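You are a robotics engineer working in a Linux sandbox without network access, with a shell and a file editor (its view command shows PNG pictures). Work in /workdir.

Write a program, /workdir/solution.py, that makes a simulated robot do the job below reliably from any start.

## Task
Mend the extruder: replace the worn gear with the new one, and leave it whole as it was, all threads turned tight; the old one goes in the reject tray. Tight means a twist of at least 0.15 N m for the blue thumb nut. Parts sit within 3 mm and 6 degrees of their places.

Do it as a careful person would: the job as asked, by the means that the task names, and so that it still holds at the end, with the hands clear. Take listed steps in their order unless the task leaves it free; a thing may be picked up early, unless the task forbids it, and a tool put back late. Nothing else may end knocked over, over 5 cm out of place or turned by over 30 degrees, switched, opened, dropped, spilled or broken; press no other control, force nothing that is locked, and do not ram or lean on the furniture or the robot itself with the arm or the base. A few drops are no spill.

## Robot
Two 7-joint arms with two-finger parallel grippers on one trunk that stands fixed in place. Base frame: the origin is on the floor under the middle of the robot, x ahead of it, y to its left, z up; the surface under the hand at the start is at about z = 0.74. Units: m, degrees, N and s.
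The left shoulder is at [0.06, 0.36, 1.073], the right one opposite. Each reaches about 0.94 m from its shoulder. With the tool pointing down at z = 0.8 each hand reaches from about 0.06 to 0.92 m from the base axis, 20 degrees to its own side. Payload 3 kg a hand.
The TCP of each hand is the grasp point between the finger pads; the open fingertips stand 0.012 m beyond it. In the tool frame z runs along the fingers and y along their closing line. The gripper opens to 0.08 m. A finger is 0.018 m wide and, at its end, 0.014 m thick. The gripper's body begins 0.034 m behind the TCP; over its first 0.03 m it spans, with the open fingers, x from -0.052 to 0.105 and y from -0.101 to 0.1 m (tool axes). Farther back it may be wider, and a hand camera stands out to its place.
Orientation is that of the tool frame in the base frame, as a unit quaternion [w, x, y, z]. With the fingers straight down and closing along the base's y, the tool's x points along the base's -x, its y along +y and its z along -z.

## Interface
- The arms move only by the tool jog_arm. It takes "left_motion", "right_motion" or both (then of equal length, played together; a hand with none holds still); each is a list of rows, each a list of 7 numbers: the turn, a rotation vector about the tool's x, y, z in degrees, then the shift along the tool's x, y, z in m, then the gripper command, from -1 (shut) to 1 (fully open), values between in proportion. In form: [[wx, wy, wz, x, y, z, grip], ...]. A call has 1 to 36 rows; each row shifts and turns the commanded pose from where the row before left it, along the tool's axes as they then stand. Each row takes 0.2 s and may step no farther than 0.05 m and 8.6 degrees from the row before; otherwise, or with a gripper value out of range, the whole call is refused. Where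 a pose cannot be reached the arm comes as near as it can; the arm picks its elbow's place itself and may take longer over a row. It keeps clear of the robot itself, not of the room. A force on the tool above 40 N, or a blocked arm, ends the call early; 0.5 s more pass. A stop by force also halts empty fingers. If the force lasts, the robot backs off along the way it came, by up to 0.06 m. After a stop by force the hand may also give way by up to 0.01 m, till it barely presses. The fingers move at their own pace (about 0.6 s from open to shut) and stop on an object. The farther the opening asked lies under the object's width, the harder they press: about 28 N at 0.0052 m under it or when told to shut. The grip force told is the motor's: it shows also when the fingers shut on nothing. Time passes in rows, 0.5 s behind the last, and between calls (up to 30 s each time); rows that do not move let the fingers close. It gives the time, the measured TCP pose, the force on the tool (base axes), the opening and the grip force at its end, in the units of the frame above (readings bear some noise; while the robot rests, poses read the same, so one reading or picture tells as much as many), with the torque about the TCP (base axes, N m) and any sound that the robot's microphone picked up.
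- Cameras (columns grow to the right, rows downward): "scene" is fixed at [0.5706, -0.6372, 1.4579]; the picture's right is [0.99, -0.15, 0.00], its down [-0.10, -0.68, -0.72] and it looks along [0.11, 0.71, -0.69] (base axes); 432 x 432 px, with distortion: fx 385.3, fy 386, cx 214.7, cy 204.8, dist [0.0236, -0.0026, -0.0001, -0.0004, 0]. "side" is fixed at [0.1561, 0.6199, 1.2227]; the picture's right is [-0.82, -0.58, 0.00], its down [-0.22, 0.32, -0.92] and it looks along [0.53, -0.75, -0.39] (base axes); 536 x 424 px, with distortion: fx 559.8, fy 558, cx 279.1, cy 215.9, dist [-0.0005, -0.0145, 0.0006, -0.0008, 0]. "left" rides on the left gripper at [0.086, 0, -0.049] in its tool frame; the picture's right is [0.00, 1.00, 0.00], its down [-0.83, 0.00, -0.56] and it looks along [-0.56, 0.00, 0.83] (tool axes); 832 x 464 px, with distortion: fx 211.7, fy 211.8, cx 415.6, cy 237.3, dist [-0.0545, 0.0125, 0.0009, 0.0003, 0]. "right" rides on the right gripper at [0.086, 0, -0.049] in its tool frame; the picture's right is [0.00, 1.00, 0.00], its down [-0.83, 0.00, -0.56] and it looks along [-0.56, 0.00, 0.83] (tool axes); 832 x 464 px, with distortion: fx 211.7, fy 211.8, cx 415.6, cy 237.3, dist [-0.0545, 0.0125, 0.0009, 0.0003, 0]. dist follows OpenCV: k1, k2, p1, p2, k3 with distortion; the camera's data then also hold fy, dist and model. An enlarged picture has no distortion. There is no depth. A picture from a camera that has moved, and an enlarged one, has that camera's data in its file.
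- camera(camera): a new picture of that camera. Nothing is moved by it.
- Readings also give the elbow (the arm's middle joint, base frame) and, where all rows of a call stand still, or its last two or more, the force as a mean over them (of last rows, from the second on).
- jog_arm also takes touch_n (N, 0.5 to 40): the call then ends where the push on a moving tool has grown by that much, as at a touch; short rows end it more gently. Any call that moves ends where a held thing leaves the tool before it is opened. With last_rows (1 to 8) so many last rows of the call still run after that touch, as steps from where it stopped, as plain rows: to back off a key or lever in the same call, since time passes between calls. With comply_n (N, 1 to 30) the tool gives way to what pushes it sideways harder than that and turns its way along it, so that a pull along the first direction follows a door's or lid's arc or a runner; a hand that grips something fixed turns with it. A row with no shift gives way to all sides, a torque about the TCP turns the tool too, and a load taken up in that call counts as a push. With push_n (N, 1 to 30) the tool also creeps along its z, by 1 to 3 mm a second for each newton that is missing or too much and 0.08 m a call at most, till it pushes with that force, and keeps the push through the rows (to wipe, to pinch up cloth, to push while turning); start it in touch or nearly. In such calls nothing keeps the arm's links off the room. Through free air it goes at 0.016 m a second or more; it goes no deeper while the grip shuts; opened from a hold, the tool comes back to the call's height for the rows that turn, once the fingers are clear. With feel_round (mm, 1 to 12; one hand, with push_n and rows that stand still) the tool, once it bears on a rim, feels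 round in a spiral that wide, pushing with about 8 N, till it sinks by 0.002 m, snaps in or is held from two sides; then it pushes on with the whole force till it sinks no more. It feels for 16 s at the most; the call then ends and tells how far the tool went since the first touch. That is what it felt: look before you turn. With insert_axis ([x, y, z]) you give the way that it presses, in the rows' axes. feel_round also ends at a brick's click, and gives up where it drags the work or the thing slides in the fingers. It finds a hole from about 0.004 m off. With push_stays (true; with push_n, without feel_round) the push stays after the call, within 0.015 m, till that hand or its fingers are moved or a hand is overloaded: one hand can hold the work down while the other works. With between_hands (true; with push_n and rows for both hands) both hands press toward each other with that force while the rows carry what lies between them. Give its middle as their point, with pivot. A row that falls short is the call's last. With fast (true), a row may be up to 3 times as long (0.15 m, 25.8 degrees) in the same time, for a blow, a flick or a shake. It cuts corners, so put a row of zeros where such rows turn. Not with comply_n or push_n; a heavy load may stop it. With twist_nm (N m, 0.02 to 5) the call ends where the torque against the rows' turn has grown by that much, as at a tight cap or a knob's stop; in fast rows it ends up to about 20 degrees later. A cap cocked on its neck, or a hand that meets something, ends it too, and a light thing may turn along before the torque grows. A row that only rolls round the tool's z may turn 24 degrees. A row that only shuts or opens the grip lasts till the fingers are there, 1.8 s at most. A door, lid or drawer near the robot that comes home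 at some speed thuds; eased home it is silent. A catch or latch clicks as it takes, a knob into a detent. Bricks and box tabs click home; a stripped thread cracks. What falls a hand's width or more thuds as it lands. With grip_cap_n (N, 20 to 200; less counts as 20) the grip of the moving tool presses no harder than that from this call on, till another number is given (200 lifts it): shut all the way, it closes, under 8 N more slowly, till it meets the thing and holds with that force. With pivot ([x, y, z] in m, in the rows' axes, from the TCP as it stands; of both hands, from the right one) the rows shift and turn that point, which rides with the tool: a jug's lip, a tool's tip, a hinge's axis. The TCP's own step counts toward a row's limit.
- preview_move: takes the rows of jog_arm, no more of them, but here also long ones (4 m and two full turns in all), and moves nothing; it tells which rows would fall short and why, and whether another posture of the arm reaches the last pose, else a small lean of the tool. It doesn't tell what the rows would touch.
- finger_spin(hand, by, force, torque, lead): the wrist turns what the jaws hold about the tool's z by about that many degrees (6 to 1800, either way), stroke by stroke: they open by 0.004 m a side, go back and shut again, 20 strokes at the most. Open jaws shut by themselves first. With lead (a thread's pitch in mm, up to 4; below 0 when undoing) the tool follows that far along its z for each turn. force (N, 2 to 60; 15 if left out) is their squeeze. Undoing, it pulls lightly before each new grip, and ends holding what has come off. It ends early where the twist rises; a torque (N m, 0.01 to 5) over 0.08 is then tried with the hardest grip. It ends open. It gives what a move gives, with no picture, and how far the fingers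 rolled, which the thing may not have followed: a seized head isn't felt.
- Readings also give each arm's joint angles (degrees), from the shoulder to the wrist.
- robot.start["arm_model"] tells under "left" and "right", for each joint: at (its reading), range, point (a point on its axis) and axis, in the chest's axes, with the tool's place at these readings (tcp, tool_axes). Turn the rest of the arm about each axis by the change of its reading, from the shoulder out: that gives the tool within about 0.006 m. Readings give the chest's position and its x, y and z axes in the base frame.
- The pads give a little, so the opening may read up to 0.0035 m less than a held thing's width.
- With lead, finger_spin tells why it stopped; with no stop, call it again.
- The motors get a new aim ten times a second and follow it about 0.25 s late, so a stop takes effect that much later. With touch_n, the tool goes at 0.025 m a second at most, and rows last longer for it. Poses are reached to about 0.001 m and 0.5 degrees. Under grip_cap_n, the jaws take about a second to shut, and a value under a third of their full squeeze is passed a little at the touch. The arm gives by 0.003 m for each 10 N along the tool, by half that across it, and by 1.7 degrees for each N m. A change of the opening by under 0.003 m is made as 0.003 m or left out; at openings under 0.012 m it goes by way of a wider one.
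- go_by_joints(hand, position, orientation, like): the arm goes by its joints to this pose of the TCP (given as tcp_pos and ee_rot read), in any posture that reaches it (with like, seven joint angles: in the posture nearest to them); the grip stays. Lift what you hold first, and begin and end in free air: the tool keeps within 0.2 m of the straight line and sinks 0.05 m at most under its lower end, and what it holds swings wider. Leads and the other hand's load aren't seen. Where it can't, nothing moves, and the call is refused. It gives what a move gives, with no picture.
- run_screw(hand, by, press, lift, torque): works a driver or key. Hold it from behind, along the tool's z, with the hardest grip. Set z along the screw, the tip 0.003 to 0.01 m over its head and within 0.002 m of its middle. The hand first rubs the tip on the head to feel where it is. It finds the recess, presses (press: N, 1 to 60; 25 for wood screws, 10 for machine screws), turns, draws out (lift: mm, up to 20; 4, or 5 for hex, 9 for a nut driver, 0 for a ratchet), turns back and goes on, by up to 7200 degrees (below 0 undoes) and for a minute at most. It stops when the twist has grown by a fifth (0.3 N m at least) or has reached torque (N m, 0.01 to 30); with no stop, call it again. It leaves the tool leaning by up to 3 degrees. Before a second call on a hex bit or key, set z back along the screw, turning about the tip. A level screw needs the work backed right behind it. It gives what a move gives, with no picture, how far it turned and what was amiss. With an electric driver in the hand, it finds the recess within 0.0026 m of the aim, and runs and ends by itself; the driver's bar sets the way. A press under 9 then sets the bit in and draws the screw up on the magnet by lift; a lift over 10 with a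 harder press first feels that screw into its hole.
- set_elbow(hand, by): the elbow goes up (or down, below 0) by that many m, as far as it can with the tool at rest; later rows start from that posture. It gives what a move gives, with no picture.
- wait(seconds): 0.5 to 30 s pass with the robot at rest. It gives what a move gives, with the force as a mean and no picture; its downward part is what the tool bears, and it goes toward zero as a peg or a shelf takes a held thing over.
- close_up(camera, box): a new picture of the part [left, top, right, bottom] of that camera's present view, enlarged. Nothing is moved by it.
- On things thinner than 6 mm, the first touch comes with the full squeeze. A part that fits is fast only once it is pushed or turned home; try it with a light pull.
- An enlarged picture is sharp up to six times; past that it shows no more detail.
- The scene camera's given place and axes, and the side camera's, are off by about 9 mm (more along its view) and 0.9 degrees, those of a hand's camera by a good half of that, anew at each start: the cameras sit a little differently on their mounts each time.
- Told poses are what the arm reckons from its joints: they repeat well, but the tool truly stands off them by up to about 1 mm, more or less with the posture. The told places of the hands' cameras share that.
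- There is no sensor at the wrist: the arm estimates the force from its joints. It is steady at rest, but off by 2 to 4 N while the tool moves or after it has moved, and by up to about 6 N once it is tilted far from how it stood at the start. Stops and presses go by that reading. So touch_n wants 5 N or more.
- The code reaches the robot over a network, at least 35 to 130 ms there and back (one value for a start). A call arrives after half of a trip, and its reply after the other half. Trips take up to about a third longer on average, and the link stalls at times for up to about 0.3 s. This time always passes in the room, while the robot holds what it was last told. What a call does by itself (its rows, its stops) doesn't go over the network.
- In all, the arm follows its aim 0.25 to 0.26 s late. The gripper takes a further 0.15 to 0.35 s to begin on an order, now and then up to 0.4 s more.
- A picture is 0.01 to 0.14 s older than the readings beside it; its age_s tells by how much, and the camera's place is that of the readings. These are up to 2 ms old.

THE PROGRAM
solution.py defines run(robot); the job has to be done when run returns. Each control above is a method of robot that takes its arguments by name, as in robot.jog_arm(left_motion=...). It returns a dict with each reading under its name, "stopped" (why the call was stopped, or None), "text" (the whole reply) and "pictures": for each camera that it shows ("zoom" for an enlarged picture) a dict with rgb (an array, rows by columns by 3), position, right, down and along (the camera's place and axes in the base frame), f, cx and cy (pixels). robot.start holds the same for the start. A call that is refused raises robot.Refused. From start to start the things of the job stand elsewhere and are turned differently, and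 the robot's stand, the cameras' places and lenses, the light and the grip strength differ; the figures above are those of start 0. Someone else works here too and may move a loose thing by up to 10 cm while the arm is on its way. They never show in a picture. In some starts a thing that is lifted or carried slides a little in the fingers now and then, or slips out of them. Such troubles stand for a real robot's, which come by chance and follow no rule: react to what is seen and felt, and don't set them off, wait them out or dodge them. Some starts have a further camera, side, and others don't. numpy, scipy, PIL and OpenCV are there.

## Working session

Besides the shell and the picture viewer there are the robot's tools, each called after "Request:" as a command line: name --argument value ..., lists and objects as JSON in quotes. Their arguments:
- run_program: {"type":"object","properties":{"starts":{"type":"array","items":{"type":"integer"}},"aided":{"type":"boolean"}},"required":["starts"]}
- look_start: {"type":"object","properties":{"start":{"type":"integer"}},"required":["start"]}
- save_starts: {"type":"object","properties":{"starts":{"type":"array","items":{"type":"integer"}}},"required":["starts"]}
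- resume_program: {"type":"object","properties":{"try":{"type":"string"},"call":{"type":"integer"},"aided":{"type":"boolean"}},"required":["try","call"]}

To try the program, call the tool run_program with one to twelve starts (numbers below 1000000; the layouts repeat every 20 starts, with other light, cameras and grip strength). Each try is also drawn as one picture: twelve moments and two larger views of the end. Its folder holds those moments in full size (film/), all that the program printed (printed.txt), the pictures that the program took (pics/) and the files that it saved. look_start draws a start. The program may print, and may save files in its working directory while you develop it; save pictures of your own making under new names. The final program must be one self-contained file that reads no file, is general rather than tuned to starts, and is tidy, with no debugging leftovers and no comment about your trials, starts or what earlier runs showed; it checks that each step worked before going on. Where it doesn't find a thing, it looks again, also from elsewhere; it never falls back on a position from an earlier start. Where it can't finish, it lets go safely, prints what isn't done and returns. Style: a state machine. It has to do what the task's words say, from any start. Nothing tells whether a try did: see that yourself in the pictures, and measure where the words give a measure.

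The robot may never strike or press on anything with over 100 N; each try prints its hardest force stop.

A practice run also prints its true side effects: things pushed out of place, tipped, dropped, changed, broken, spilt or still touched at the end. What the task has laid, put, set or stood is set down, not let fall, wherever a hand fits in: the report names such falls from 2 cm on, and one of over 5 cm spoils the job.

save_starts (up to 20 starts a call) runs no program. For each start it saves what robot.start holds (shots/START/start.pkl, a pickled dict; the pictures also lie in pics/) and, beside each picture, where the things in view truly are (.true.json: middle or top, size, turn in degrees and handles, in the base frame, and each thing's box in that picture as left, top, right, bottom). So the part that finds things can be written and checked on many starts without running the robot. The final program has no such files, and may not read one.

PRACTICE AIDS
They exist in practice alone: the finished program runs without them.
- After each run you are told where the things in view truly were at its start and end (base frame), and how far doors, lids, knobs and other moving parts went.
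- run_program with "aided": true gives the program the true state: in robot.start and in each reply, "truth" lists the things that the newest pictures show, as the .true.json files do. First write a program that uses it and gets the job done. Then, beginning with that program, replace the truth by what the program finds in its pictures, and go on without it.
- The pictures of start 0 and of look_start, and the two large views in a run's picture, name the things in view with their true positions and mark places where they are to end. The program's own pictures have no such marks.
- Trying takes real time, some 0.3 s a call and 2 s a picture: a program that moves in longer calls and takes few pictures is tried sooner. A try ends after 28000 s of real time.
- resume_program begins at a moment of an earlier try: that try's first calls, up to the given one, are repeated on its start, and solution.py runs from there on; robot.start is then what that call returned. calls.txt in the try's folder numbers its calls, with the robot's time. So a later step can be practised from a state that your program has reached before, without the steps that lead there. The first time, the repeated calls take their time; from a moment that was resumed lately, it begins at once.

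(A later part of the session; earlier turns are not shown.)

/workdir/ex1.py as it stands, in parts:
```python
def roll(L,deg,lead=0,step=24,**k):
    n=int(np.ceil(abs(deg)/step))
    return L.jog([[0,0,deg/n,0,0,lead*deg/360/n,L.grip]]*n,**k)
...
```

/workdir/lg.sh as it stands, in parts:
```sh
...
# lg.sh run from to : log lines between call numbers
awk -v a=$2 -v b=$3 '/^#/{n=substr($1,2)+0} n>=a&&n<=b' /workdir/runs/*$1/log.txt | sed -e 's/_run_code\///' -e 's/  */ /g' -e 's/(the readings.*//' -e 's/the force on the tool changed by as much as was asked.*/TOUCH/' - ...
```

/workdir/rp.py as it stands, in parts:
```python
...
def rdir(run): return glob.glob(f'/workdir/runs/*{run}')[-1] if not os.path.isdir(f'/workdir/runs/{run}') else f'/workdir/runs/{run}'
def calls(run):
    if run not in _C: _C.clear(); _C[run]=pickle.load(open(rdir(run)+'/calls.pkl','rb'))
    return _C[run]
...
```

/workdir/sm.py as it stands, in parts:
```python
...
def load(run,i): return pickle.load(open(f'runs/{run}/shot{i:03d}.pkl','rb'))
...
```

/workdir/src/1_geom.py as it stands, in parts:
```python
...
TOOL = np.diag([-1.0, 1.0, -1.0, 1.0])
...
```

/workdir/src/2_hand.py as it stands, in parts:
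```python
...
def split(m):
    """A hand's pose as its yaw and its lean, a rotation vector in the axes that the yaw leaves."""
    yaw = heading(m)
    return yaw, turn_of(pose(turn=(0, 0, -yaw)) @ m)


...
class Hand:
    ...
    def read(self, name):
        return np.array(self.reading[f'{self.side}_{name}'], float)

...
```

Request:
run_program --starts '[1,2,3,5,7,9,10,11,13,15,17,18]' --aided true

```text
start 1: the program ran to its end; ended at 1205 s after 725 calls; force stops 0; side effects: none; picture: runs/020_start1/film.png
truly, at the start (base frame, m): new gear middle [0.622, 0.253, 0.756], turned 105.0 degrees; extruder cover middle [0.585, 0.05, 0.83], turned -90.0 degrees; blue thumb nut middle [0.585, 0.096, 0.841], turned -90.0 degrees; blue thumb nut middle [0.585, 0.004, 0.841], turned -90.0 degrees; feed wheel middle [0.585, 0.05, 0.848], turned -90.0 degrees; worn gear middle [0.585, 0.05, 0.81], turned -90.0 degrees; scrap top [0.556, -0.089, 0.752], turned -175.0 degrees; reject tray middle [0.556, -0.089, 0.76], turned -175.0 degrees; extruder body middle [0.585, 0.05, 0.799], turned -90.0 degrees; extruder parts board middle [0.585, 0.05, 0.748], turned -90.0 degrees; extruder leaflet middle [0.896, 0.137, 0.873], turned -84.0 degrees
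truly, at the end (base frame, m): new gear middle [0.622, 0.253, 0.756], turned 105.0 degrees; extruder cover middle [0.585, 0.049, 0.83], turned -90.0 degrees; blue thumb nut middle [0.585, 0.095, 0.841], turned -90.0 degrees; blue thumb nut middle [0.508, 0.903, 0.752], turned -120.0 degrees; feed wheel middle [0.578, 0.366, 0.755], turned 104.0 degrees; worn gear middle [0.585, 0.05, 0.81], turned -90.0 degrees; scrap top [0.556, -0.089, 0.752], turned -175.0 degrees
drop feed whee #38 lean 82
PARK: .
PARK: the feed wheel does not stand upright yet
PARK: the feed wheel does not stand upright yet
PARK: the feed wheel does not stand upright yet
PARK: the feed wheel does not stand upright yet
drop thumb nut #220 lean 85
PARK: .
Not done: the thumb nut was not found. Still to do: park the thumb nut, park the thumb nut, park the cover, park the bearing, reject the worn gear, fit the new gear, fit the bearing, fit the cover, fit the thumb nut, fit the thumb nut, fit the feed wheel.

start 2: the program ran to its end; ended at 1055 s after 636 calls; force stops 0; side effects: ex worn was dropped, not set down; picture: runs/020_start2/film.png
truly, at the start (base frame, m): new gear middle [0.645, 0.184, 0.756], turned -171.0 degrees; extruder cover middle [0.635, -0.05, 0.83], turned -90.0 degrees; blue thumb nut middle [0.635, -0.004, 0.841], turned -90.0 degrees; blue thumb nut middle [0.635, -0.096, 0.841], turned -90.0 degrees; feed wheel middle [0.635, -0.05, 0.848], turned -90.0 degrees; worn gear middle [0.635, -0.05, 0.81], turned -90.0 degrees; scrap top [0.565, -0.29, 0.752], turned -90.0 degrees; extruder body middle [0.635, -0.05, 0.799], turned -90.0 degrees; reject tray middle [0.565, -0.29, 0.76], turned -90.0 degrees; extruder parts board middle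 [0.635, -0.05, 0.748], turned -90.0 degrees
truly, at the end (base frame, m): new gear middle [0.634, -0.05, 0.81], turned -171.0 degrees; extruder cover middle [0.634, -0.05, 0.83], turned -91.0 degrees; blue thumb nut middle [0.635, -0.003, 0.841], turned 73.0 degrees; blue thumb nut middle [0.633, -0.095, 0.841], turned 103.0 degrees; feed wheel middle [0.634, -0.049, 0.848], turned -101.0 degrees; worn gear middle [0.584, -0.271, 0.761], turned -180.0 degrees; scrap top [0.565, -0.29, 0.752], turned -90.0 degrees; reject tray middle [0.565, -0.29, 0.76], turned -90.0 degrees
drop feed whee #42 lean 90
PARK: .
drop thumb nut #175 lean 73
PARK: .
drop worn gear #283 lean 97
REJECT: .
PICK_UP: the worn gear lies where the hand does not fit
PICK_UP: the worn gear lies where the hand does not fit
PICK_UP: the worn gear lies where the hand does not fit
PICK_UP: the worn gear lies where the hand does not fit
PICK_UP: the worn gear lies where the hand does not fit
NEXT: the worn gear is left as it lies in the tray
Done: the new gear is in, the extruder is whole and the worn gear is in the reject tray.

start 3: the program ran to its end; ended at 1142 s after 892 calls; force stops 0; side effects: none; picture: runs/020_start3/film.png
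truly, at the start (base frame, m): new gear middle [0.567, 0.199, 0.756], turned -53.0 degrees; extruder cover middle [0.535, 0.0, 0.83], turned -90.0 degrees; blue thumb nut middle [0.535, 0.046, 0.841], turned -90.0 degrees; blue thumb nut middle [0.535, -0.046, 0.841], turned -90.0 degrees; feed wheel middle [0.535, 0.0, 0.848], turned -90.0 degrees; worn gear middle [0.535, 0.0, 0.81], turned -90.0 degrees; scrap top [0.529, -0.136, 0.752], turned -169.0 degrees; reject tray middle [0.529, -0.136, 0.76], turned -169.0 degrees; extruder body middle [0.535, 0.0, 0.799], turned -90.0 degrees; extruder parts board middle [0.535, 0.0, 0.748], turned -90.0 degrees; extruder leaflet middle [0.882, -0.065, 0.873], turned -102.0 degrees
truly, at the end (base frame, m): new gear middle [0.567, 0.199, 0.756], turned -53.0 degrees; ball bearing middle [0.528, 0.145, 0.759], turned 37.0 degrees; extruder cover middle [0.543, 0.309, 0.752], turned -88.0 degrees; blue thumb nut middle [0.459, 0.19, 0.755], turned -136.0 degrees; blue thumb nut middle [0.452, 0.128, 0.755], turned -119.0 degrees; feed wheel middle [0.536, 0.128, 0.755], turned -90.0 degrees; worn gear middle [0.536, 0.0, 0.81], turned -89.0 degrees; scrap top [0.529, -0.136, 0.752], turned -169.0 degrees; reject tray middle [0.529, -0.136, 0.76], turned -169.0 degrees
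drop bearing #187 lean 96
PARK: .
PARK: the bearing is not where it was set down
PICK_UP: the bearing is not where it was
PICK_UP: the bearing is not where it was
PICK_UP: the bearing is not where it was
PICK_UP: the bearing is not where it was
PICK_UP: the bearing is not where it was
PICK_UP: the bearing is not where it was
PICK_UP: the bearing is not where it was
PICK_UP: the bearing is not where it was
Not done: the bearing is not where it was. Still to do: park the bearing, reject the worn gear, fit the new gear, fit the bearing, fit the cover, fit the thumb nut, fit the thumb nut, fit the feed wheel.

start 5: the program ran to its end; ended at 541 s after 264 calls; force stops 0; side effects: none; picture: runs/020_start5/film.png
truly, at the start (base frame, m): new gear middle [0.59, 0.284, 0.756], turned 14.0 degrees; extruder cover middle [0.685, 0.1, 0.83], turned -90.0 degrees; blue thumb nut middle [0.685, 0.146, 0.841], turned -90.0 degrees; blue thumb nut middle [0.685, 0.054, 0.841], turned -90.0 degrees; feed wheel middle [0.685, 0.1, 0.848], turned -90.0 degrees; worn gear middle [0.685, 0.1, 0.81], turned -90.0 degrees; scrap top [0.615, -0.14, 0.752], turned -90.0 degrees; reject tray middle [0.615, -0.14, 0.76], turned -90.0 degrees; extruder body middle [0.685, 0.1, 0.799], turned -90.0 degrees; extruder parts board middle [0.685, 0.1, 0.748], turned -90.0 degrees
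truly, at the end (base frame, m): new gear middle [0.59, 0.285, 0.756], turned 14.0 degrees; ball bearing middle [0.685, 0.098, 0.821], turned -90.0 degrees; extruder cover middle [0.634, 0.262, 0.759], turned -86.0 degrees; blue thumb nut middle [0.662, 0.263, 0.755], turned -118.0 degrees; blue thumb nut middle [0.603, 0.228, 0.755], turned -117.0 degrees; feed wheel middle [0.686, 0.229, 0.755], turned -90.0 degrees; worn gear middle [0.685, 0.098, 0.81], turned -90.0 degrees; scrap top [0.615, -0.139, 0.752], turned -90.0 degrees
drop cover #167 lean 15
PARK: .
PICK_UP: the cover lies where the hand does not fit
PICK_UP: the cover lies where the hand does not fit
PICK_UP: the cover lies where the hand does not fit
PICK_UP: the cover lies where the hand does not fit
PICK_UP: the cover lies where the hand does not fit
PICK_UP: the cover lies where the hand does not fit
PICK_UP: the cover lies where the hand does not fit
PICK_UP: the cover lies where the hand does not fit
PICK_UP: the cover lies where the hand does not fit
Not done: the cover lies where the hand does not fit. Still to do: park the cover, park the bearing, reject the worn gear, fit the new gear, fit the bearing, fit the cover, fit the thumb nut, fit the thumb nut, fit the feed wheel.

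start 7: the program ran to its end; ended at 1366 s after 788 calls; force stops 0; side effects: none; picture: runs/020_start7/film.png
truly, at the start (base frame, m): new gear middle [0.579, 0.307, 0.756], turned -80.0 degrees; extruder cover middle [0.685, 0.05, 0.83], turned -90.0 degrees; blue thumb nut middle [0.685, 0.096, 0.841], turned -90.0 degrees; blue thumb nut middle [0.685, 0.004, 0.841], turned -90.0 degrees; feed wheel middle [0.685, 0.05, 0.848], turned -90.0 degrees; worn gear middle [0.685, 0.05, 0.81], turned -90.0 degrees; scrap top [0.615, -0.19, 0.752], turned -90.0 degrees; reject tray middle [0.615, -0.19, 0.76], turned -90.0 degrees; extruder body middle [0.685, 0.05, 0.799], turned -90.0 degrees; extruder parts board middle [0.685, 0.05, 0.748], turned -90.0 degrees
truly, at the end (base frame, m): new gear middle [0.685, 0.05, 0.81], turned -79.0 degrees; extruder cover middle [0.685, 0.05, 0.83], turned -91.0 degrees; blue thumb nut middle [0.686, 0.096, 0.841], turned -118.0 degrees; blue thumb nut middle [0.684, 0.004, 0.841], turned -40.0 degrees; feed wheel middle [0.685, 0.05, 0.848], turned -118.0 degrees; worn gear middle [0.616, -0.19, 0.76], turned 94.0 degrees; scrap top [0.616, -0.19, 0.752], turned -90.0 degrees; reject tray middle [0.616, -0.19, 0.76], turned -90.0 degrees
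drop feed whee #39 lean 85
PARK: .
drop thumb nut #111 lean 0
PARK: .
PICK_UP: the thumb nut is not where it was
PARK: the thumb nut does not stand upright yet
drop cover #256 lean 15
PARK: .
drop worn gear #333 lean 81
REJECT: .
drop bearing #406 lean 78
FIT: .
drop cover #476 lean 0
FIT: .
FIT: the cover sits badly in the fingers and is taken up anew
drop thumb nut #548 lean 98
FIT: .
Done: the new gear is in, the extruder is whole and the worn gear is in the reject tray.

start 9: the program ran to its end; ended at 2227 s after 1376 calls; force stops 0; side effects: none; picture: runs/020_start9/film.png
truly, at the start (base frame, m): new gear middle [0.546, 0.339, 0.756], turned -22.0 degrees; extruder cover middle [0.535, 0.15, 0.83], turned -90.0 degrees; blue thumb nut middle [0.535, 0.196, 0.841], turned -90.0 degrees; blue thumb nut middle [0.535, 0.104, 0.841], turned -90.0 degrees; feed wheel middle [0.535, 0.15, 0.848], turned -90.0 degrees; worn gear middle [0.535, 0.15, 0.81], turned -90.0 degrees; scrap top [0.465, -0.09, 0.752], turned -90.0 degrees; reject tray middle [0.465, -0.09, 0.76], turned -90.0 degrees; extruder body middle [0.535, 0.15, 0.799], turned -90.0 degrees; extruder parts board middle [0.535, 0.15, 0.748], turned -90.0 degrees
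truly, at the end (base frame, m): new gear middle [0.534, 0.149, 0.81], turned 40.0 degrees; extruder cover middle [0.534, 0.149, 0.83], turned -92.0 degrees; blue thumb nut middle [0.535, 0.195, 0.841], turned 107.0 degrees; blue thumb nut middle [0.532, 0.103, 0.841], turned 102.0 degrees; feed wheel middle [0.534, 0.169, 0.845], turned -69.0 degrees; worn gear middle [0.469, -0.091, 0.761], turned 179.0 degrees; scrap top [0.466, -0.091, 0.752], turned -91.0 degrees; extruder body middle [0.534, 0.149, 0.799], turned -92.0 degrees; yellow cloth middle [0.709, -0.481, 0.761], its own corners [[0.652, -0.545, 0.741], [0.627, -0.478, 0.741], [0.782, -0.49, 0.741], [0.758, -0.595, 0.742]], 24% lying open; extruder parts board middle [0.536, 0.15, 0.748], turned -90.0 degrees
drop feed whee #37 lean 87
PARK: .
drop thumb nut #117 lean 82
PARK: .
drop thumb nut #190 lean 0
PARK: .
drop cover #241 lean 1
PARK: .
drop bearing #284 lean 67
PARK: .
drop worn gear #342 lean 62
REJECT: .
drop thumb nut #464 lean 91
FIT: .
FIT: the thumb nut sits badly in the fingers and is taken up anew
drop feed whee #710 lean 0
FIT: .
PICK_UP: the feed wheel is not where it was
Not done: the feed wheel was not found. Still to do: fit the feed wheel.

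start 10: the program ran to its end; ended at 1709 s after 1297 calls; force stops 0; side effects: none; picture: runs/020_start10/film.png
truly, at the start (base frame, m): new gear middle [0.621, 0.334, 0.756], turned -155.0 degrees; extruder cover middle [0.585, 0.15, 0.83], turned -90.0 degrees; blue thumb nut middle [0.585, 0.196, 0.841], turned -90.0 degrees; blue thumb nut middle [0.585, 0.104, 0.841], turned -90.0 degrees; feed wheel middle [0.585, 0.15, 0.848], turned -90.0 degrees; worn gear middle [0.585, 0.15, 0.81], turned -90.0 degrees; scrap top [0.515, -0.09, 0.752], turned -90.0 degrees; reject tray middle [0.515, -0.09, 0.76], turned -90.0 degrees; extruder body middle [0.585, 0.15, 0.799], turned -90.0 degrees; extruder parts board middle [0.585, 0.15, 0.748], turned -90.0 degrees
truly, at the end (base frame, m): new gear middle [0.621, 0.334, 0.756], turned -155.0 degrees; ball bearing middle [0.584, 0.374, 0.759], turned -26.0 degrees; extruder cover middle [0.555, 0.361, 0.752], turned -90.0 degrees; blue thumb nut middle [0.626, 0.447, 0.755], turned -14.0 degrees; blue thumb nut middle [0.494, 0.496, 0.755], turned -117.0 degrees; feed wheel middle [0.562, 0.276, 0.755], turned -90.0 degrees; worn gear middle [0.585, 0.152, 0.81], turned -89.0 degrees; scrap top [0.515, -0.09, 0.752], turned -90.0 degrees; extruder body middle [0.585, 0.152, 0.799], turned -90.0 degrees
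drop thumb nut #91 lean 92
PARK: .
drop thumb nut #163 lean 0
PARK: .
PARK: the thumb nut does not stand upright yet
drop bearing #275 lean 94
PARK: .
PICK_UP: the bearing is not where it was
Not done: the bearing was not found. Still to do: park the bearing, reject the worn gear, fit the new gear, fit the bearing, fit the cover, fit the thumb nut, fit the thumb nut, fit the feed wheel.

start 11: the program ran to its end; ended at 921 s after 594 calls; force stops 0; side effects: none; picture: runs/020_start11/film.png
truly, at the start (base frame, m): new gear middle [0.539, 0.295, 0.756], turned -132.0 degrees; extruder cover middle [0.585, 0.1, 0.83], turned -90.0 degrees; blue thumb nut middle [0.585, 0.146, 0.841], turned -90.0 degrees; blue thumb nut middle [0.585, 0.054, 0.841], turned -90.0 degrees; feed wheel middle [0.585, 0.1, 0.848], turned -90.0 degrees; worn gear middle [0.585, 0.1, 0.81], turned -90.0 degrees; scrap top [0.515, -0.14, 0.752], turned -90.0 degrees; reject tray middle [0.515, -0.14, 0.76], turned -90.0 degrees; extruder body middle [0.585, 0.1, 0.799], turned -90.0 degrees; extruder parts board middle [0.585, 0.1, 0.748], turned -90.0 degrees
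truly, at the end (base frame, m): new gear middle [0.586, 0.101, 0.81], turned -104.0 degrees; extruder cover middle [0.586, 0.101, 0.83], turned -91.0 degrees; blue thumb nut middle [0.587, 0.147, 0.841], turned -19.0 degrees; blue thumb nut middle [0.584, 0.055, 0.841], turned 107.0 degrees; feed wheel middle [0.585, 0.101, 0.848], turned -177.0 degrees; worn gear middle [0.519, -0.141, 0.761], turned 180.0 degrees; scrap top [0.515, -0.14, 0.752], turned -90.0 degrees; reject tray middle [0.515, -0.14, 0.76], turned -90.0 degrees
drop worn gear #219 lean 70
REJECT: .
drop thumb nut #339 lean 0
FIT: .
PICK_UP: the feed wheel is not where it was
Done: the new gear is in, the extruder is whole and the worn gear is in the reject tray.

start 13: the program ran to its end; ended at 1156 s after 586 calls; force stops 1, the hardest at 40 N; side effects: none; picture: runs/020_start13/film.png
truly, at the start (base frame, m): new gear middle [0.664, 0.392, 0.756], turned 123.0 degrees; extruder cover middle [0.635, 0.15, 0.83], turned -90.0 degrees; blue thumb nut middle [0.635, 0.196, 0.841], turned -90.0 degrees; blue thumb nut middle [0.635, 0.104, 0.841], turned -90.0 degrees; feed wheel middle [0.635, 0.15, 0.848], turned -90.0 degrees; scrap top [0.565, -0.09, 0.752], turned -90.0 degrees; reject tray middle [0.565, -0.09, 0.76], turned -90.0 degrees; extruder body middle [0.635, 0.15, 0.799], turned -90.0 degrees; extruder parts board middle [0.635, 0.15, 0.748], turned -90.0 degrees; yellow cloth middle [0.809, -0.481, 0.761], its own corners [[0.752, -0.545, 0.741], [0.727, -0.478, 0.741], [0.882, -0.49, 0.741], [0.858, -0.595, 0.742]], 24% lying open; extruder leaflet middle [0.989, 0.095, 0.873], turned -73.0 degrees
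truly, at the end (base frame, m): new gear middle [0.635, 0.152, 0.81], turned 124.0 degrees; ball bearing middle [0.635, 0.152, 0.821], turned 8.0 degrees; extruder cover middle [0.582, 0.292, 0.766], turned -68.0 degrees; blue thumb nut middle [0.606, 0.312, 0.755], turned 115.0 degrees; blue thumb nut middle [0.534, 0.275, 0.755], turned -119.0 degrees; feed wheel middle [0.663, 0.29, 0.755], turned -55.0 degrees; worn gear middle [0.566, -0.091, 0.76], turned -92.0 degrees; scrap top [0.565, -0.09, 0.752], turned -90.0 degrees
drop bearing #194 lean 0
PARK: .
drop cover #317 lean 29
FIT: .
PICK_UP: the left hand was stopped in row 1 (left hand): the force on the tool passed its limit at 40 N (the readings are from after the stop); the commanded pose is now the measured one
PICK_UP: the cover lies where the hand does not fit
PICK_UP: the left hand does not get to its aim
PICK_UP: the left hand does not get to its aim
PICK_UP: the left hand does not get to its aim
PICK_UP: the cover lies where the hand does not fit
PICK_UP: the left hand does not get to its aim
PICK_UP: the left hand does not get to its aim
PICK_UP: the cover lies where the hand does not fit
Not done: the cover lies where the hand does not fit. Still to do: fit the cover, fit the thumb nut, fit the thumb nut, fit the feed wheel.

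start 15: the program ran to its end; ended at 1095 s after 671 calls; force stops 0; side effects: none; picture: runs/020_start15/film.png
truly, at the start (base frame, m): new gear middle [0.641, 0.171, 0.756], turned -130.0 degrees; extruder cover middle [0.585, 0.0, 0.83], turned -90.0 degrees; blue thumb nut middle [0.585, 0.046, 0.841], turned -90.0 degrees; blue thumb nut middle [0.585, -0.046, 0.841], turned -90.0 degrees; feed wheel middle [0.585, 0.0, 0.848], turned -90.0 degrees; worn gear middle [0.585, 0.0, 0.81], turned -90.0 degrees; scrap top [0.515, -0.24, 0.752], turned -90.0 degrees; reject tray middle [0.515, -0.24, 0.76], turned -90.0 degrees; extruder body middle [0.585, 0.0, 0.799], turned -90.0 degrees; extruder parts board middle [0.585, 0.0, 0.748], turned -90.0 degrees; extruder leaflet middle [0.878, 0.09, 0.873], turned -86.0 degrees
truly, at the end (base frame, m): new gear middle [0.641, 0.171, 0.756], turned -130.0 degrees; extruder cover middle [0.584, 0.0, 0.83], turned -91.0 degrees; blue thumb nut middle [1.048, 0.638, 0.747], turned 48.0 degrees; blue thumb nut middle [0.489, 0.344, 0.755], turned -123.0 degrees; feed wheel middle [0.611, 0.22, 0.755], turned 113.0 degrees; worn gear middle [0.584, 0.0, 0.81], turned -91.0 degrees; scrap top [0.515, -0.24, 0.752], turned -90.0 degrees; reject tray middle [0.515, -0.24, 0.76], turned -90.0 degrees
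drop feed whee #39 lean 72
PARK: .
drop thumb nut #118 lean 89
PARK: .
drop thumb nut #205 lean 64
PARK: .
Not done: the thumb nut was not found. Still to do: park the thumb nut, park the cover, park the bearing, reject the worn gear, fit the new gear, fit the bearing, fit the cover, fit the thumb nut, fit the thumb nut, fit the feed wheel.

start 17: the program ran to its end; ended at 626 s after 271 calls; force stops 0; side effects: none; picture: runs/020_start17/film.png
truly, at the start (base frame, m): new gear middle [0.697, 0.157, 0.756], turned 5.0 degrees; extruder cover middle [0.635, 0.0, 0.83], turned -90.0 degrees; blue thumb nut middle [0.635, 0.046, 0.841], turned -90.0 degrees; blue thumb nut middle [0.635, -0.046, 0.841], turned -90.0 degrees; feed wheel middle [0.635, 0.0, 0.848], turned -90.0 degrees; worn gear middle [0.635, 0.0, 0.81], turned -90.0 degrees; scrap top [0.565, -0.24, 0.752], turned -90.0 degrees; reject tray middle [0.565, -0.24, 0.76], turned -90.0 degrees; extruder body middle [0.635, 0.0, 0.799], turned -90.0 degrees; extruder parts board middle [0.635, 0.0, 0.748], turned -90.0 degrees
truly, at the end (base frame, m): new gear middle [0.697, 0.157, 0.756], turned 5.0 degrees; extruder cover middle [0.635, 0.0, 0.83], turned -90.0 degrees; blue thumb nut middle [0.635, 0.046, 0.841], turned -90.0 degrees; blue thumb nut middle [0.635, -0.046, 0.841], turned -90.0 degrees; feed wheel middle [0.632, 0.319, 0.755], turned 0.0 degrees; worn gear middle [0.635, 0.0, 0.81], turned -90.0 degrees; scrap top [0.565, -0.24, 0.752], turned -90.0 degrees; reject tray middle [0.565, -0.24, 0.76], turned -90.0 degrees
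drop feed whee #37 lean 76
PARK: .
PARK: the feed wheel does not stand upright yet
PARK: the feed wheel does not stand upright yet
PICK_UP: the feed wheel is not where it was
PARK: the feed wheel does not stand upright yet
PARK: the feed wheel does not stand upright yet
PARK: the feed wheel does not stand upright yet
PARK: the feed wheel does not stand upright yet
PARK: the feed wheel does not stand upright yet
PARK: the feed wheel does not stand upright yet
Not done: the feed wheel does not stand upright yet. Still to do: park the feed wheel, park the thumb nut, park the thumb nut, park the cover, park the bearing, reject the worn gear, fit the new gear, fit the bearing, fit the cover, fit the thumb nut, fit the thumb nut, fit the feed wheel.

start 18: the program ran to its end; ended at 725 s after 355 calls; force stops 0; side effects: none; picture: runs/020_start18/film.png
truly, at the start (base frame, m): new gear middle [0.596, 0.37, 0.756], turned -152.0 degrees; extruder cover middle [0.635, 0.15, 0.83], turned -90.0 degrees; blue thumb nut middle [0.635, 0.196, 0.841], turned -90.0 degrees; blue thumb nut middle [0.635, 0.104, 0.841], turned -90.0 degrees; feed wheel middle [0.635, 0.15, 0.848], turned -90.0 degrees; worn gear middle [0.635, 0.15, 0.81], turned -90.0 degrees; scrap top [0.565, -0.09, 0.752], turned -90.0 degrees; reject tray middle [0.565, -0.09, 0.76], turned -90.0 degrees; extruder body middle [0.635, 0.15, 0.799], turned -90.0 degrees; extruder parts board middle [0.635, 0.15, 0.748], turned -90.0 degrees
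truly, at the end (base frame, m): new gear middle [0.596, 0.37, 0.756], turned -152.0 degrees; extruder cover middle [0.635, 0.15, 0.83], turned -90.0 degrees; blue thumb nut middle [0.635, 0.196, 0.841], turned -90.0 degrees; blue thumb nut middle [0.635, 0.104, 0.841], turned -90.0 degrees; feed wheel middle [0.621, 0.464, 0.755], turned 91.0 degrees; worn gear middle [0.635, 0.15, 0.81], turned -90.0 degrees; scrap top [0.565, -0.09, 0.752], turned -90.0 degrees
PARK: the feed wheel slipped from the fingers
PARK: the feed wheel does not stand upright yet
PARK: the feed wheel does not stand upright yet
PARK: the feed wheel does not stand upright yet
PARK: the feed wheel does not stand upright yet
PARK: the feed wheel does not stand upright yet
PARK: the feed wheel does not stand upright yet
PARK: the feed wheel does not stand upright yet
PARK: the feed wheel does not stand upright yet
PARK: the feed wheel does not stand upright yet
Not done: the feed wheel does not stand upright yet. Still to do: park the feed wheel, park the thumb nut, park the thumb nut, park the cover, park the bearing, reject the worn gear, fit the new gear, fit the bearing, fit the cover, fit the thumb nut, fit the thumb nut, fit the feed wheel.
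```

```bash
cd /workdir; for r in 18 17 1; do echo "--- $r"; grep -v "sup\|^#" runs/020_start$r/log.txt | grep "size_up\|check_grip\|^!!" | cut -c1-170 | head -30; done
```

```text
--- 18
  > size_up True new gear err [-0.2 -0.  -0. ] yaw -3.2/-152.0 tilt 0.0/0 at [0.596, 0.37, 0.756]
  > size_up False feed wheel at [647.4 368.1 992.4] known False truth [([0.742, 0.16, 0.755], 180)]
  > size_up False feed wheel at [647.4 368.1 992.4] known False truth [([0.742, 0.16, 0.755], 180)]
  > size_up False feed wheel at [647.4 368.1 992.4] known False truth [([0.742, 0.16, 0.755], 180)]
  > size_up False feed wheel at [647.4 368.1 992.4] known False truth [([0.742, 0.16, 0.755], 180)]
  > size_up False feed wheel at [647.4 368.1 992.4] known False truth [([0.742, 0.16, 0.755], 180)]
  > size_up False feed wheel at [647.4 368.1 992.4] known False truth [([0.742, 0.16, 0.755], 180)]
  > size_up False feed wheel at [647.4 368.1 992.4] known False truth [([0.742, 0.16, 0.755], 180)]
  > size_up False feed wheel at [647.4 368.1 992.4] known False truth [([0.742, 0.16, 0.755], 180)]
  > size_up False feed wheel at [647.4 368.1 992.4] known False truth [([0.742, 0.16, 0.755], 180)]
  > size_up False feed wheel at [647.4 368.1 992.4] known False truth [([0.742, 0.16, 0.755], 180)]
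  > size_up False feed wheel at [647.4 368.1 992.4] known False truth [([0.742, 0.16, 0.755], 180)]
  > size_up False feed wheel at [647.4 368.1 992.4] known False truth [([0.742, 0.16, 0.755], 180)]
  > size_up True feed wheel err [ 0.3 -0.6  0.4] yaw 0.0/121.0 tilt 180.0/180 at [0.742, 0.16, 0.755]
  > check_grip True feed wheel err [-0.6 -0.6  0. ] yaw -117.0/121.0 tilt 178.8/180 at [0.749, 0.167, 0.883] local [-1.3 -0.  -1.5] [  -0.  -169.     0.2]
  > size_up True feed wheel err [ 0.3 -0.7  0.5] yaw 0.0/-178.0 tilt 180.0/180 at [0.547, 0.457, 0.755]
!! park Mishap the feed wheel does not stand upright yet
  > check_grip True feed wheel err [-0.   0.5  0.7] yaw -50.7/-178.0 tilt 179.9/180 at [0.536, 0.479, 0.882] local [-5.7 -0.  -1.8] [  -0.  -146.7    0. ]
  > size_up True feed wheel err [-0.1 -0.3  0. ] yaw 0.0/167.0 tilt 180.0/180 at [0.603, 0.455, 0.755]
!! park Mishap the feed wheel does not stand upright yet
  > check_grip True feed wheel err [-0.3  0.1  0.2] yaw 130.5/167.0 tilt 179.8/180 at [0.591, 0.477, 0.883] local [-6.6 -0.1 -1. ] [  -0.  -147.2    0. ]
  > size_up True feed wheel err [ 0.4 -0.2  0.2] yaw 0.0/151.0 tilt 180.0/180 at [0.613, 0.461, 0.755]
!! park Mishap the feed wheel does not stand upright yet
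  > check_grip True feed wheel err [-0.4 -0.4  0.6] yaw -83.2/151.0 tilt 179.8/180 at [0.601, 0.483, 0.883] local [-4.9 -0.1 -1.3] [-0.000e+00 -1.474e+02  1.000e-01]
  > size_up True feed wheel err [ 0.4 -0.5  0.3] yaw 0.0/139.0 tilt 180.0/180 at [0.618, 0.461, 0.755]
!! park Mishap the feed wheel does not stand upright yet
  > check_grip True feed wheel err [-0.7 -0.4 -0.1] yaw -102.5/139.0 tilt 179.7/180 at [0.606, 0.482, 0.883] local [-6.4 -0.1 -1.4] [-0.000e+00 -1.472e+02  1.000e-01]
  > size_up True feed wheel err [ 0.1 -0.4  0.2] yaw 0.0/111.0 tilt 180.0/180 at [0.62, 0.465, 0.755]
!! park Mishap the feed wheel does not stand upright yet
  > check_grip True feed wheel err [ 0.3 -0.2  0.8] yaw -58.2/111.0 tilt 179.9/180 at [0.618, 0.489, 0.882] local [-5.7 -0.1 -1.2] [-0.000e+00 -1.469e+02  1.000e-01]
--- 17
  > size_up True new gear err [ 0.2 -0.1 -0.5] yaw 1.4/5.0 tilt 0.0/0 at [0.697, 0.157, 0.756]
!! STAGED feed wheel lean 76
  > size_up True feed wheel err [ 0.4  0.8 -0.1] yaw 0.0/109.0 tilt 180.0/180 at [0.666, 0.28, 0.755]
  > check_grip True feed wheel err [-0.4  0.9  0.3] yaw -151.2/109.0 tilt 179.7/180 at [0.666, 0.304, 0.883] local [-5.8 -0.1 -1.6] [ 0.000e+00 -1.474e+02 -1.000e-01]
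  > size_up True feed wheel err [-0.3  0.9 -0.4] yaw 0.0/108.0 tilt 180.0/180 at [0.633, 0.32, 0.755]
!! park Mishap the feed wheel does not stand upright yet
  > check_grip True feed wheel err [-0.2  0.3 -0.4] yaw -135.1/107.0 tilt 179.6/180 at [0.622, 0.343, 0.883] local [-5.9  0.  -1.3] [   0.  -147.5   -0. ]
  > size_up True feed wheel err [-0.1  0.2 -0.4] yaw 0.0/91.0 tilt 180.0/180 at [0.632, 0.318, 0.755]
!! park Mishap the feed wheel does not stand upright yet
!! pick_up Mishap the feed wheel is not where it was
  > size_up True feed wheel err [ 0.1 -0.2 -0.6] yaw 0.0/89.0 tilt 180.0/180 at [0.553, 0.291, 0.755]
  > check_grip True feed wheel err [0.  0.5 0.4] yaw 152.2/89.0 tilt 179.5/179 at [0.554, 0.316, 0.883] local [-5.9 -0.1 -0.8] [-0.000e+00 -1.472e+02  1.000e-01]
  > size_up True feed wheel err [ 0.5  0.4 -0. ] yaw 0.0/113.0 tilt 180.0/180 at [0.588, 0.317, 0.755]
!! park Mishap the feed wheel does not stand upright yet
  > check_grip True feed wheel err [0.1 0.9 0.3] yaw -85.4/113.0 tilt 179.7/180 at [0.576, 0.338, 0.882] local [-5.4 -0.1 -2.6] [-0.000e+00 -1.474e+02  1.000e-01]
  > size_up True feed wheel err [ 0.3  0.  -0.1] yaw 0.0/89.0 tilt 180.0/180 at [0.603, 0.317, 0.755]
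!! park Mishap the feed wheel does not stand upright yet
  > check_grip True feed wheel err [-0.8  0.3  0.1] yaw -39.9/89.0 tilt 179.8/180 at [0.591, 0.337, 0.881] local [-5.1 -0.  -2. ] [-0.000e+00 -1.473e+02  1.000e-01]
  > size_up True feed wheel err [-0.2  0.5 -0.4] yaw 0.0/68.0 tilt 180.0/180 at [0.621, 0.316, 0.755]
!! park Mishap the feed wheel does not stand upright yet
  > check_grip True feed wheel err [-0.   0.3  0.1] yaw -14.1/69.0 tilt 179.6/180 at [0.608, 0.337, 0.883] local [-5.4 -0.1 -1.8] [-1.000e-01 -1.473e+02  2.000e-01]
  > size_up True feed wheel err [ 0.2  0.6 -0.3] yaw 180.0/39.0 tilt 180.0/180 at [0.634, 0.319, 0.755]
!! park Mishap the feed wheel does not stand upright yet
  > check_grip True feed wheel err [-0.6  0.6  0.2] yaw -103.6/39.0 tilt 179.9/180 at [0.626, 0.342, 0.883] local [-6.  -0.1 -1.8] [   0.  -147.5   -0. ]
  > size_up True feed wheel err [ 0.2  0.5 -0.3] yaw 0.0/24.0 tilt 180.0/180 at [0.633, 0.32, 0.755]
!! park Mishap the feed wheel does not stand upright yet
  > check_grip True feed wheel err [-0.6  0.2 -0. ] yaw -23.7/24.0 tilt 179.9/180 at [0.62, 0.341, 0.883] local [-5.  -0.1 -2. ] [  -0.  -147.4    0. ]
  > size_up True feed wheel err [ 0.3  0.9 -0.3] yaw 0.0/0.0 tilt 180.0/180 at [0.632, 0.319, 0.755]
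!! park Mishap the feed wheel does not stand upright yet
--- 1
  > size_up True new gear err [ 0.4 -0.1 -0.3] yaw -0.4/105.0 tilt 0.0/0 at [0.622, 0.253, 0.756]
!! STAGED feed wheel lean 82
  > size_up True feed wheel err [ 0.1 -0.3 -0.2] yaw 0.0/105.0 tilt 180.0/180 at [0.553, 0.32, 0.755]
  > check_grip True feed wheel err [ 0.6 -1.   0.5] yaw -61.3/105.0 tilt 178.8/180 at [0.548, 0.345, 0.882] local [-6. -0. -1.] [  -0.  -148.1    0. ]
  > size_up True feed wheel err [ 0.4  0.3 -0.3] yaw 0.0/112.0 tilt 180.0/180 at [0.583, 0.365, 0.755]
!! park Mishap the feed wheel does not stand upright yet
  > check_grip True feed wheel err [0.2 0.6 0.3] yaw -92.1/112.0 tilt 179.2/180 at [0.571, 0.386, 0.883] local [-5.2  0.  -1.4] [  -0. -148.    0.]
  > size_up True feed wheel err [ 0.2  0.6 -0.5] yaw 0.0/89.0 tilt 180.0/180 at [0.585, 0.364, 0.755]
!! park Mishap the feed wheel does not stand upright yet
  > check_grip True feed wheel err [ 0.  -0.4  0.6] yaw -117.6/88.0 tilt 179.2/180 at [0.584, 0.389, 0.883] local [-5.7 -0.1 -0.7] [ 0.000e+00 -1.479e+02 -1.000e-01]
  > size_up True feed wheel err [ 0.1  0.1 -0.1] yaw 0.0/85.0 tilt 180.0/180 at [0.585, 0.369, 0.755]
!! park Mishap the feed wheel does not stand upright yet
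  > check_grip True feed wheel err [0.  0.  0.5] yaw -98.3/85.0 tilt 179.6/180 at [0.582, 0.394, 0.883] local [-5.5 -0.  -1.5] [-0.000e+00 -1.473e+02  1.000e-01]
  > size_up True feed wheel err [ 0.6 -0.3 -0.4] yaw 0.0/101.0 tilt 180.0/180 at [0.579, 0.366, 0.755]
!! park Mishap the feed wheel does not stand upright yet
  > check_grip True feed wheel err [0.5 0.6 0.6] yaw -116.6/101.0 tilt 179.4/180 at [0.568, 0.388, 0.883] local [-6.   0.1 -1.2] [ 0.000e+00 -1.473e+02 -1.000e-01]
  > size_up True feed wheel err [ 0.3  0.2 -0.2] yaw 7.6/105.0 tilt 0.0/180 at [0.577, 0.365, 0.755]
!! STAGED thumb nut lean 85
  > size_up False thumb nut at [552.  314.7 907.9] known False truth [([0.585, 0.095, 0.841], 0), ([0.508, 0.903, 0.752], 90)]
  > size_up False thumb nut at [552.  314.7 907.9] known False truth [([0.585, 0.095, 0.841], 0), ([0.508, 0.903, 0.752], 90)]
  > size_up False thumb nut at [552.  314.7 907.9] known False truth [([0.585, 0.095, 0.841], 0), ([0.508, 0.903, 0.752], 90)]
  > size_up False thumb nut at [552.  314.7 907.9] known False truth [([0.585, 0.095, 0.841], 0), ([0.508, 0.903, 0.752], 90)]
  > size_up False thumb nut at [552.  314.7 907.9] known False truth [([0.585, 0.095, 0.841], 0), ([0.508, 0.903, 0.752], 90)]
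  > size_up False thumb nut at [552.  314.7 907.9] known False truth [([0.585, 0.095, 0.841], 0), ([0.508, 0.903, 0.752], 90)]
  > size_up False thumb nut at [552.  314.7 907.9] known False truth [([0.585, 0.095, 0.841], 0), ([0.508, 0.903, 0.752], 90)]
  > size_up False thumb nut at [552.  314.7 907.9] known False truth [([0.585, 0.095, 0.841], 0), ([0.508, 0.903, 0.752], 90)]
  > size_up False thumb nut at [552.  314.7 907.9] known False truth [([0.585, 0.095, 0.841], 0), ([0.508, 0.903, 0.752], 90)]
  > size_up False thumb nut at [552.  314.7 907.9] known False truth [([0.585, 0.095, 0.841], 0), ([0.508, 0.903, 0.752], 90)]
  > size_up False thumb nut at [552.  314.7 907.9] known False truth [([0.585, 0.095, 0.841], 0), ([0.508, 0.903, 0.752], 90)]
  > size_up False thumb nut at [552.  314.7 907.9] known False truth [([0.585, 0.095, 0.841], 0), ([0.508, 0.903, 0.752], 90)]
```

```bash
cd /workdir; cat > tl.py <<'EOF'
# tl.py run from to name : per call: hand pose (lean), opening, truth of a part
from rp import *
import sys
run,a,b,name=sys.argv[1],int(sys.argv[2]),int(sys.argv[3]),sys.argv[4]
L=calls(run); T={int(l.split()[0][1:]):l.split() for l in open(rdir(run)+'/log.txt') if l[0]=='#'}
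for n in range(a,min(b+1,len(L))):
    r=L[n][2]; w=T[n][2] if T[n][1].endswith('s') and T[n][1][0].isdigit() else T[n][1]
    h='right' if 'right_motion' in L[n][1] else 'left'
    s=f'{n} {w[-28:]:28}'
    if h+'_tcp_pos' in r:
        m=np.eye(4); m[:3,:3]=Rotation.from_quat(np.roll(r[h+'_ee_rot'],-1)).as_matrix(); m=m@TOOL; y,l=split(m)
        s+=f" {np.round(np.array(r[h+'_tcp_pos'])*1e3,1)} y{y:.0f} l{l[1]:.0f} op{r[h+'_opening']*1e3:.1f} F{np.round(r[h+'_wrist_force'])} {'STOP' if r['stopped'] else ''}"
    print(s,[(t['centre'],t['tilt']) for t in r.get('truth',[]) if name in t['name']])
EOF
grep -n "^== park" runs/020_start17/log.txt | head -4; awk '/^#/{n=$1} /^== park/{print n}' runs/020_start17/log.txt | head -4; python3 tl.py 020_start17 55 80 wheel
```

```text
346:== park feed wheel attempts 1
516:== park feed wheel attempts 2
837:== park feed wheel attempts 4
1007:== park feed wheel attempts 5
#56
#82
#120
#146
55 pick_up/back_off/feel        [666.  304.2 802.3] y-88 l-33 op28.4 F[-1. -1.  0.]  [([0.666, 0.304, 0.793], 180)]
56 pick_up/lift/feel            [665.7 304.2 892.8] y-88 l-33 op28.4 F[ 0. -1. -1.]  [([0.666, 0.304, 0.883], 180)]
57 park/check_grip/look         [([0.666, 0.304, 0.883], 180)]
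58 park/travel/go               [636.6 294.8 893.9] y-75 l32 op28.4 F[-1. -2.  0.]  [([0.634, 0.304, 0.89], 115)]
59 park/approach/feel           [636.4 294.6 810.8] y-74 l32 op28.4 F[-1. -1.  0.]  [([0.634, 0.303, 0.807], 115)]
60 state/park/look              [([0.634, 0.303, 0.807], 115)]
61 set_down/approach/feel       [636.7 294.6 779.1] y-75 l32 op28.4 F[-2. -0.  1.]  [([0.635, 0.303, 0.776], 115)]
62 park/set_down/feel           [636.4 294.7 768.6] y-74 l32 op28.4 F[-2. -0.  1.]  [([0.634, 0.303, 0.765], 115)]
63 set_down/let_go/grip         [636.4 294.7 768.6] y-74 l32 op44.3 F[-2. -0.  1.]  [([0.633, 0.32, 0.755], 180)]
64 set_down/rise/go             [636.  294.9 811.9] y-74 l32 op44.3 F[-2. -1. -1.]  [([0.633, 0.32, 0.755], 180)]
65 travel/rise/go               [636.1 294.4 889.5] y-74 l32 op44.3 F[-2.  1. -0.]  [([0.633, 0.32, 0.755], 180)]
66 hover_over/travel/go         [634.1 244.  902.9] y-90 l0 op79.9 F[-1. -2. -1.]  [([0.633, 0.32, 0.755], 180)]
67 set_down/size_up/look        [([0.633, 0.32, 0.755], 180)]
68 hover_over/travel/go         [633.6 373.7 902.4] y-90 l-0 op79.9 F[-2. -1. -0.]  [([0.633, 0.32, 0.755], 180)]
69 set_down/size_up/look        [([0.633, 0.32, 0.755], 180)]
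70 _run_code/recover/grip       [633.7 373.2 902.4] y-90 l-0 op79.9 F[-1. -1.  0.]  [([0.633, 0.32, 0.755], 180)]
71 le_as_main/_run_code/recover [633.6 373.1 902.5] y-90 l-0 op79.9 F[-1. -2.  0.]  [([0.633, 0.32, 0.755], 180)]
72 pick_up/travel/go            [622.2 343.1 889.7] y-64 l-33 op43.9 F[ 0.  0. -2.]  [([0.633, 0.32, 0.755], 180)]
73 pick_up/approach/feel        [623.  341.8 802.4] y-65 l-33 op43.9 F[1. 0. 1.]  [([0.633, 0.32, 0.755], 180)]
74 pick_up/see_loose/look       [([0.633, 0.32, 0.755], 180)]
75 close_on/approach/feel       [627.  329.4 781.3] y-64 l-33 op43.9 F[ 0. -0. -0.]  [([0.633, 0.32, 0.755], 180)]
76 close_on/reach/go            [628.3 329.3 781.5] y-64 l-33 op43.9 F[-2.  1.  1.]  [([0.633, 0.32, 0.755], 180)]
77 close_on/approach/feel       [632.6 319.2 763.7] y-65 l-33 op43.9 F[-1.  1.  2.]  [([0.633, 0.32, 0.755], 180)]
78 close_on/reach/go            [632.4 319.7 765.3] y-64 l-33 op43.9 F[-1. -1. -0.]  [([0.633, 0.32, 0.755], 180)]
79 close_on/reach/go            [632.8 319.8 764.4] y-64 l-33 op43.9 F[-0. -0. -2.]  [([0.633, 0.32, 0.755], 180)]
80 close_on/close_on/grip       [632.8 319.8 764.4] y-64 l-33 op28.8 F[-0. -0. -1.]  [([0.633, 0.32, 0.755], 180)]
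```

```bash
cd /workdir; cat > ev.sh <<'EOF'
#!/bin/bash
# ev.sh run from [n]: events (state results) after a call number
awk -v a=$2 '/^#/{n=substr($1,2)+0} n>=a && (/^!!/ || /^  > (size_up True|see_loose|check_grip|see_on_pin True)/){print n,$0}' /workdir/runs/*$1/log.txt | sed -e 's/  */ /g' -e 's/ known.*truth/ truth/' | cut -c1-165 | head -${3:-10}
EOF
chmod +x ev.sh; ./ev.sh 020_start3 187 9; echo; ./ev.sh 020_start10 275 4; echo; ./ev.sh 020_start9 710 4; echo; ./ev.sh 020_start5 167 2; echo; ./ev.sh 020_start13 317 9; echo; ./ev.sh 020_start2 283 2
```

```text
187 !! STAGED bearing lean 96
365 > see_loose True thumb nut err [-0.6 -0.2 0.4] yaw -89.7/-100.0 tilt 0.0/0 at [0.512, 0.165, 0.755]
366 > see_loose True feed wheel err [-0.4 0. 0.2] yaw -74.9/-90.0 tilt 0.0/0 at [0.536, 0.128, 0.755]
366 > size_up True bearing err [-0.1 -0.1 0.3] yaw -6.9/-47.0 tilt 53.3/53 at [0.525, 0.153, 0.759]
369 > see_loose True bearing err [-11.2 9.2 0.3] yaw -9.1/-47.0 tilt 53.3/53 at [0.525, 0.153, 0.759]
378 > check_grip True bearing at [523.5 150.6 887.4] truth [] local [2.1 0. 3.3] [-0. 35.4 -0. ]
394 !! park Mishap the bearing is not where it was set down
402 > size_up True bearing err [-69.5 43.4 -7. ] yaw -4.2/37.0 tilt 0.0/90 at [0.528, 0.145, 0.759]
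405 > see_loose False bearing err [-69.5 43.4 -7. ] yaw -4.2/37.0 tilt 0.0/90 at [0.528, 0.145, 0.759]

275 !! STAGED bearing lean 94
598 !! size_up OutOfReach the left hand does not get to its aim
609 !! size_up OutOfReach the left hand does not get to its aim
724 > size_up True bearing at [562.2 136.4 822.1] truth []

710 !! STAGED feed wheel lean 0
919 > size_up True feed wheel err [0.9 0.4 1.6] yaw -1.7/-69.0 tilt 6.5/28 at [0.534, 0.169, 0.845]
925 > see_loose False feed wheel err [0.9 0.4 1.6] yaw -1.7/-69.0 tilt 6.5/28 at [0.534, 0.169, 0.845]
925 !! pick_up Mishap the feed wheel is not where it was

167 !! STAGED cover lean 15
176 > see_loose True thumb nut err [ 0.2 0.7 -0. ] yaw -89.6/-118.0 tilt 0.0/1 at [0.662, 0.263, 0.755]

317 !! STAGED cover lean 29
326 > see_loose True thumb nut err [ 0.5 -0.6 0.1] yaw -89.6/115.0 tilt 0.0/0 at [0.606, 0.312, 0.755]
327 > see_loose True feed wheel err [ 0.1 -0.1 0.1] yaw -74.9/-90.0 tilt 0.0/0 at [0.62, 0.274, 0.755]
327 > size_up True cover err [-0.1 0.4 0.5] yaw 104.0/-76.0 tilt 27.8/27 at [0.586, 0.297, 0.76]
330 > see_loose True cover err [-0.5 0.3 0.4] yaw 104.0/-76.0 tilt 27.8/27 at [0.586, 0.297, 0.76]
336 !! pick_up Mishap the left hand was stopped in row 1 (left hand): the force on the tool passed its limit at 40 N (the readings are from after the stop); the comm
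498 > size_up True cover err [ 225.2 -329.8 -21.9] yaw 90.1/-68.0 tilt 0.0/90 at [0.582, 0.292, 0.766]
498 !! pick_up Mishap the cover lies where the hand does not fit
506 > size_up True cover err [ 211.8 -317.8 -7.3] yaw 90.3/-68.0 tilt 37.7/90 at [0.582, 0.292, 0.766]

283 !! STAGED worn gear lean 97
291 > size_up True worn gear err [-0.3 1.3 0.8] yaw -89.8/-12.0 tilt 90.0/90 at [0.584, -0.271, 0.761]
```

```bash
cd /workdir; cat > sl.py <<'EOF'
# where really slipped parts came to lie (aided runs)
import pickle,glob,sys,re,numpy as np
TN={'worn gear':'worn gear','new gear':'new gear','bearing':'ball bearing','cover':'extruder cover','thumb nut':'blue thumb nut','feed wheel':'feed wheel'}
for d in sorted(glob.glob('runs/0*')):
    if d[5:8]<sys.argv[1]: continue
    try: lines=open(d+'/log.txt').read().split('\n')
    except OSError: continue
    n=0; ev=[]
    for l in lines:
        if l[:1]=='#': n=int(l.split()[0][1:]); last=l
        m=re.match(r'!! (\w+) Mishap the (.*) slipped from',l)
        if m and (not ev or ev[-1][0]!=n): ev.append((n,m.group(1),m.group(2),last.split()[2]))
    if not ev: continue
    L=pickle.load(open(d+'/calls.pkl','rb'))
    if 'truth' not in L[0][2]: continue
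    E=np.array([t for t in L[0][2]['truth'] if 'cover' in t['name']][0]['centre'])*[1,1,0]+[0,0,0.748]
    for n,st,name,w in ev:
        prev=[t['centre'] for k in range(max(0,n-40),n) for t in L[k][2].get('truth',[])]
        for k in range(n+2,min(len(L),n+30)):
            T=[t for t in L[k][2].get('truth',[]) if t['name']==TN[name] and (name!='thumb nut' or t['centre'] not in prev)]
            if T and L[k][0]=='close_up': print(d[5:],st,name,np.round((np.array(T[0]['centre'])-E)*1e3),'tilt',T[0]['tilt']); break
        else: print(d[5:],st,name,'unseen')
EOF
python3 sl.py 005 2>&1 | tail -30; python3 tl.py 020_start13 331 338 cover; python3 tl.py 020_start13 336 337 nut
```

```text
Traceback (most recent call last):
  File "/workdir/sl.py", line 18, in <module>
    prev=[t['centre'] for k in range(max(0,n-40),n) for t in L[k][2].get('truth',[])]
          ~^^^^^^^^^^
KeyError: 'centre'
331 close_on/approach/feel       [579.2 313.9 787. ] y-68 l20 op49.6 F[2. 2. 1.]  [([0.586, 0.297, 0.76], 27)]
332 close_on/approach/feel       [575.5 321.1 768.3] y-68 l20 op49.6 F[ 1. -1.  0.]  [([0.586, 0.297, 0.76], 27)]
333 close_on/reach/go            [575.6 320.1 768.3] y-68 l20 op49.6 F[-0.  1. -0.]  [([0.586, 0.297, 0.76], 27)]
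334 close_on/reach/go            [576.9 320.5 768.4] y-68 l20 op49.6 F[-0.  1. -1.]  [([0.586, 0.297, 0.76], 27)]
335 close_on/reach/go            [575.7 320.4 768.6] y-68 l20 op49.6 F[ 0.  0. -1.]  [([0.586, 0.297, 0.76], 27)]
336 close_on/close_on/grip       [572.3 318.  784.3] y-68 l20 op11.9 F[-3. -2. 12.] STOP [([0.58, 0.291, 0.766], 66)]
337 _run_code/recover/grip       [572.7 318.2 786.1] y-68 l20 op24.4 F[ 1. -0.  0.]  [([0.582, 0.292, 0.766], 90)]
338 recover/back_off/feel        [578.2 305.6 824.2] y-68 l20 op24.4 F[ 2.  1. -0.]  [([0.582, 0.292, 0.766], 90)]
336 close_on/close_on/grip       [572.3 318.  784.3] y-68 l20 op11.9 F[-3. -2. 12.] STOP [([0.606, 0.312, 0.755], 0), ([0.534, 0.275, 0.755], 0)]
337 _run_code/recover/grip       [572.7 318.2 786.1] y-68 l20 op24.4 F[ 1. -0.  0.]  [([0.606, 0.312, 0.755], 0), ([0.534, 0.275, 0.755], 0)]
```

```bash
cd /workdir; sed -i "s/prev=\[t\['centre'\] for/prev=[t.get('centre') for/" sl.py; python3 sl.py 005 2>&1 | tail -30
```

```text
013_start29 pick_up bearing [ 46. 154.   3.] tilt 0
013_start30 reject worn gear [ -48. -167.    8.] tilt 0
013_start37 pick_up cover [  0. 206.   4.] tilt 0
015_start18 park thumb nut [-174.   50.   -1.] tilt 180
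015_start21 park thumb nut [-79. 111.   7.] tilt 0
015_start21 park thumb nut [-89. 130.   7.] tilt 0
015_start21 park cover [-23. 261.   4.] tilt 0
015_start39 reject worn gear [ -38. -127.    8.] tilt 0
017_start17 park feed wheel [-36. 332.   7.] tilt 180
017_start2 park feed wheel [-15. 275.   7.] tilt 0
```

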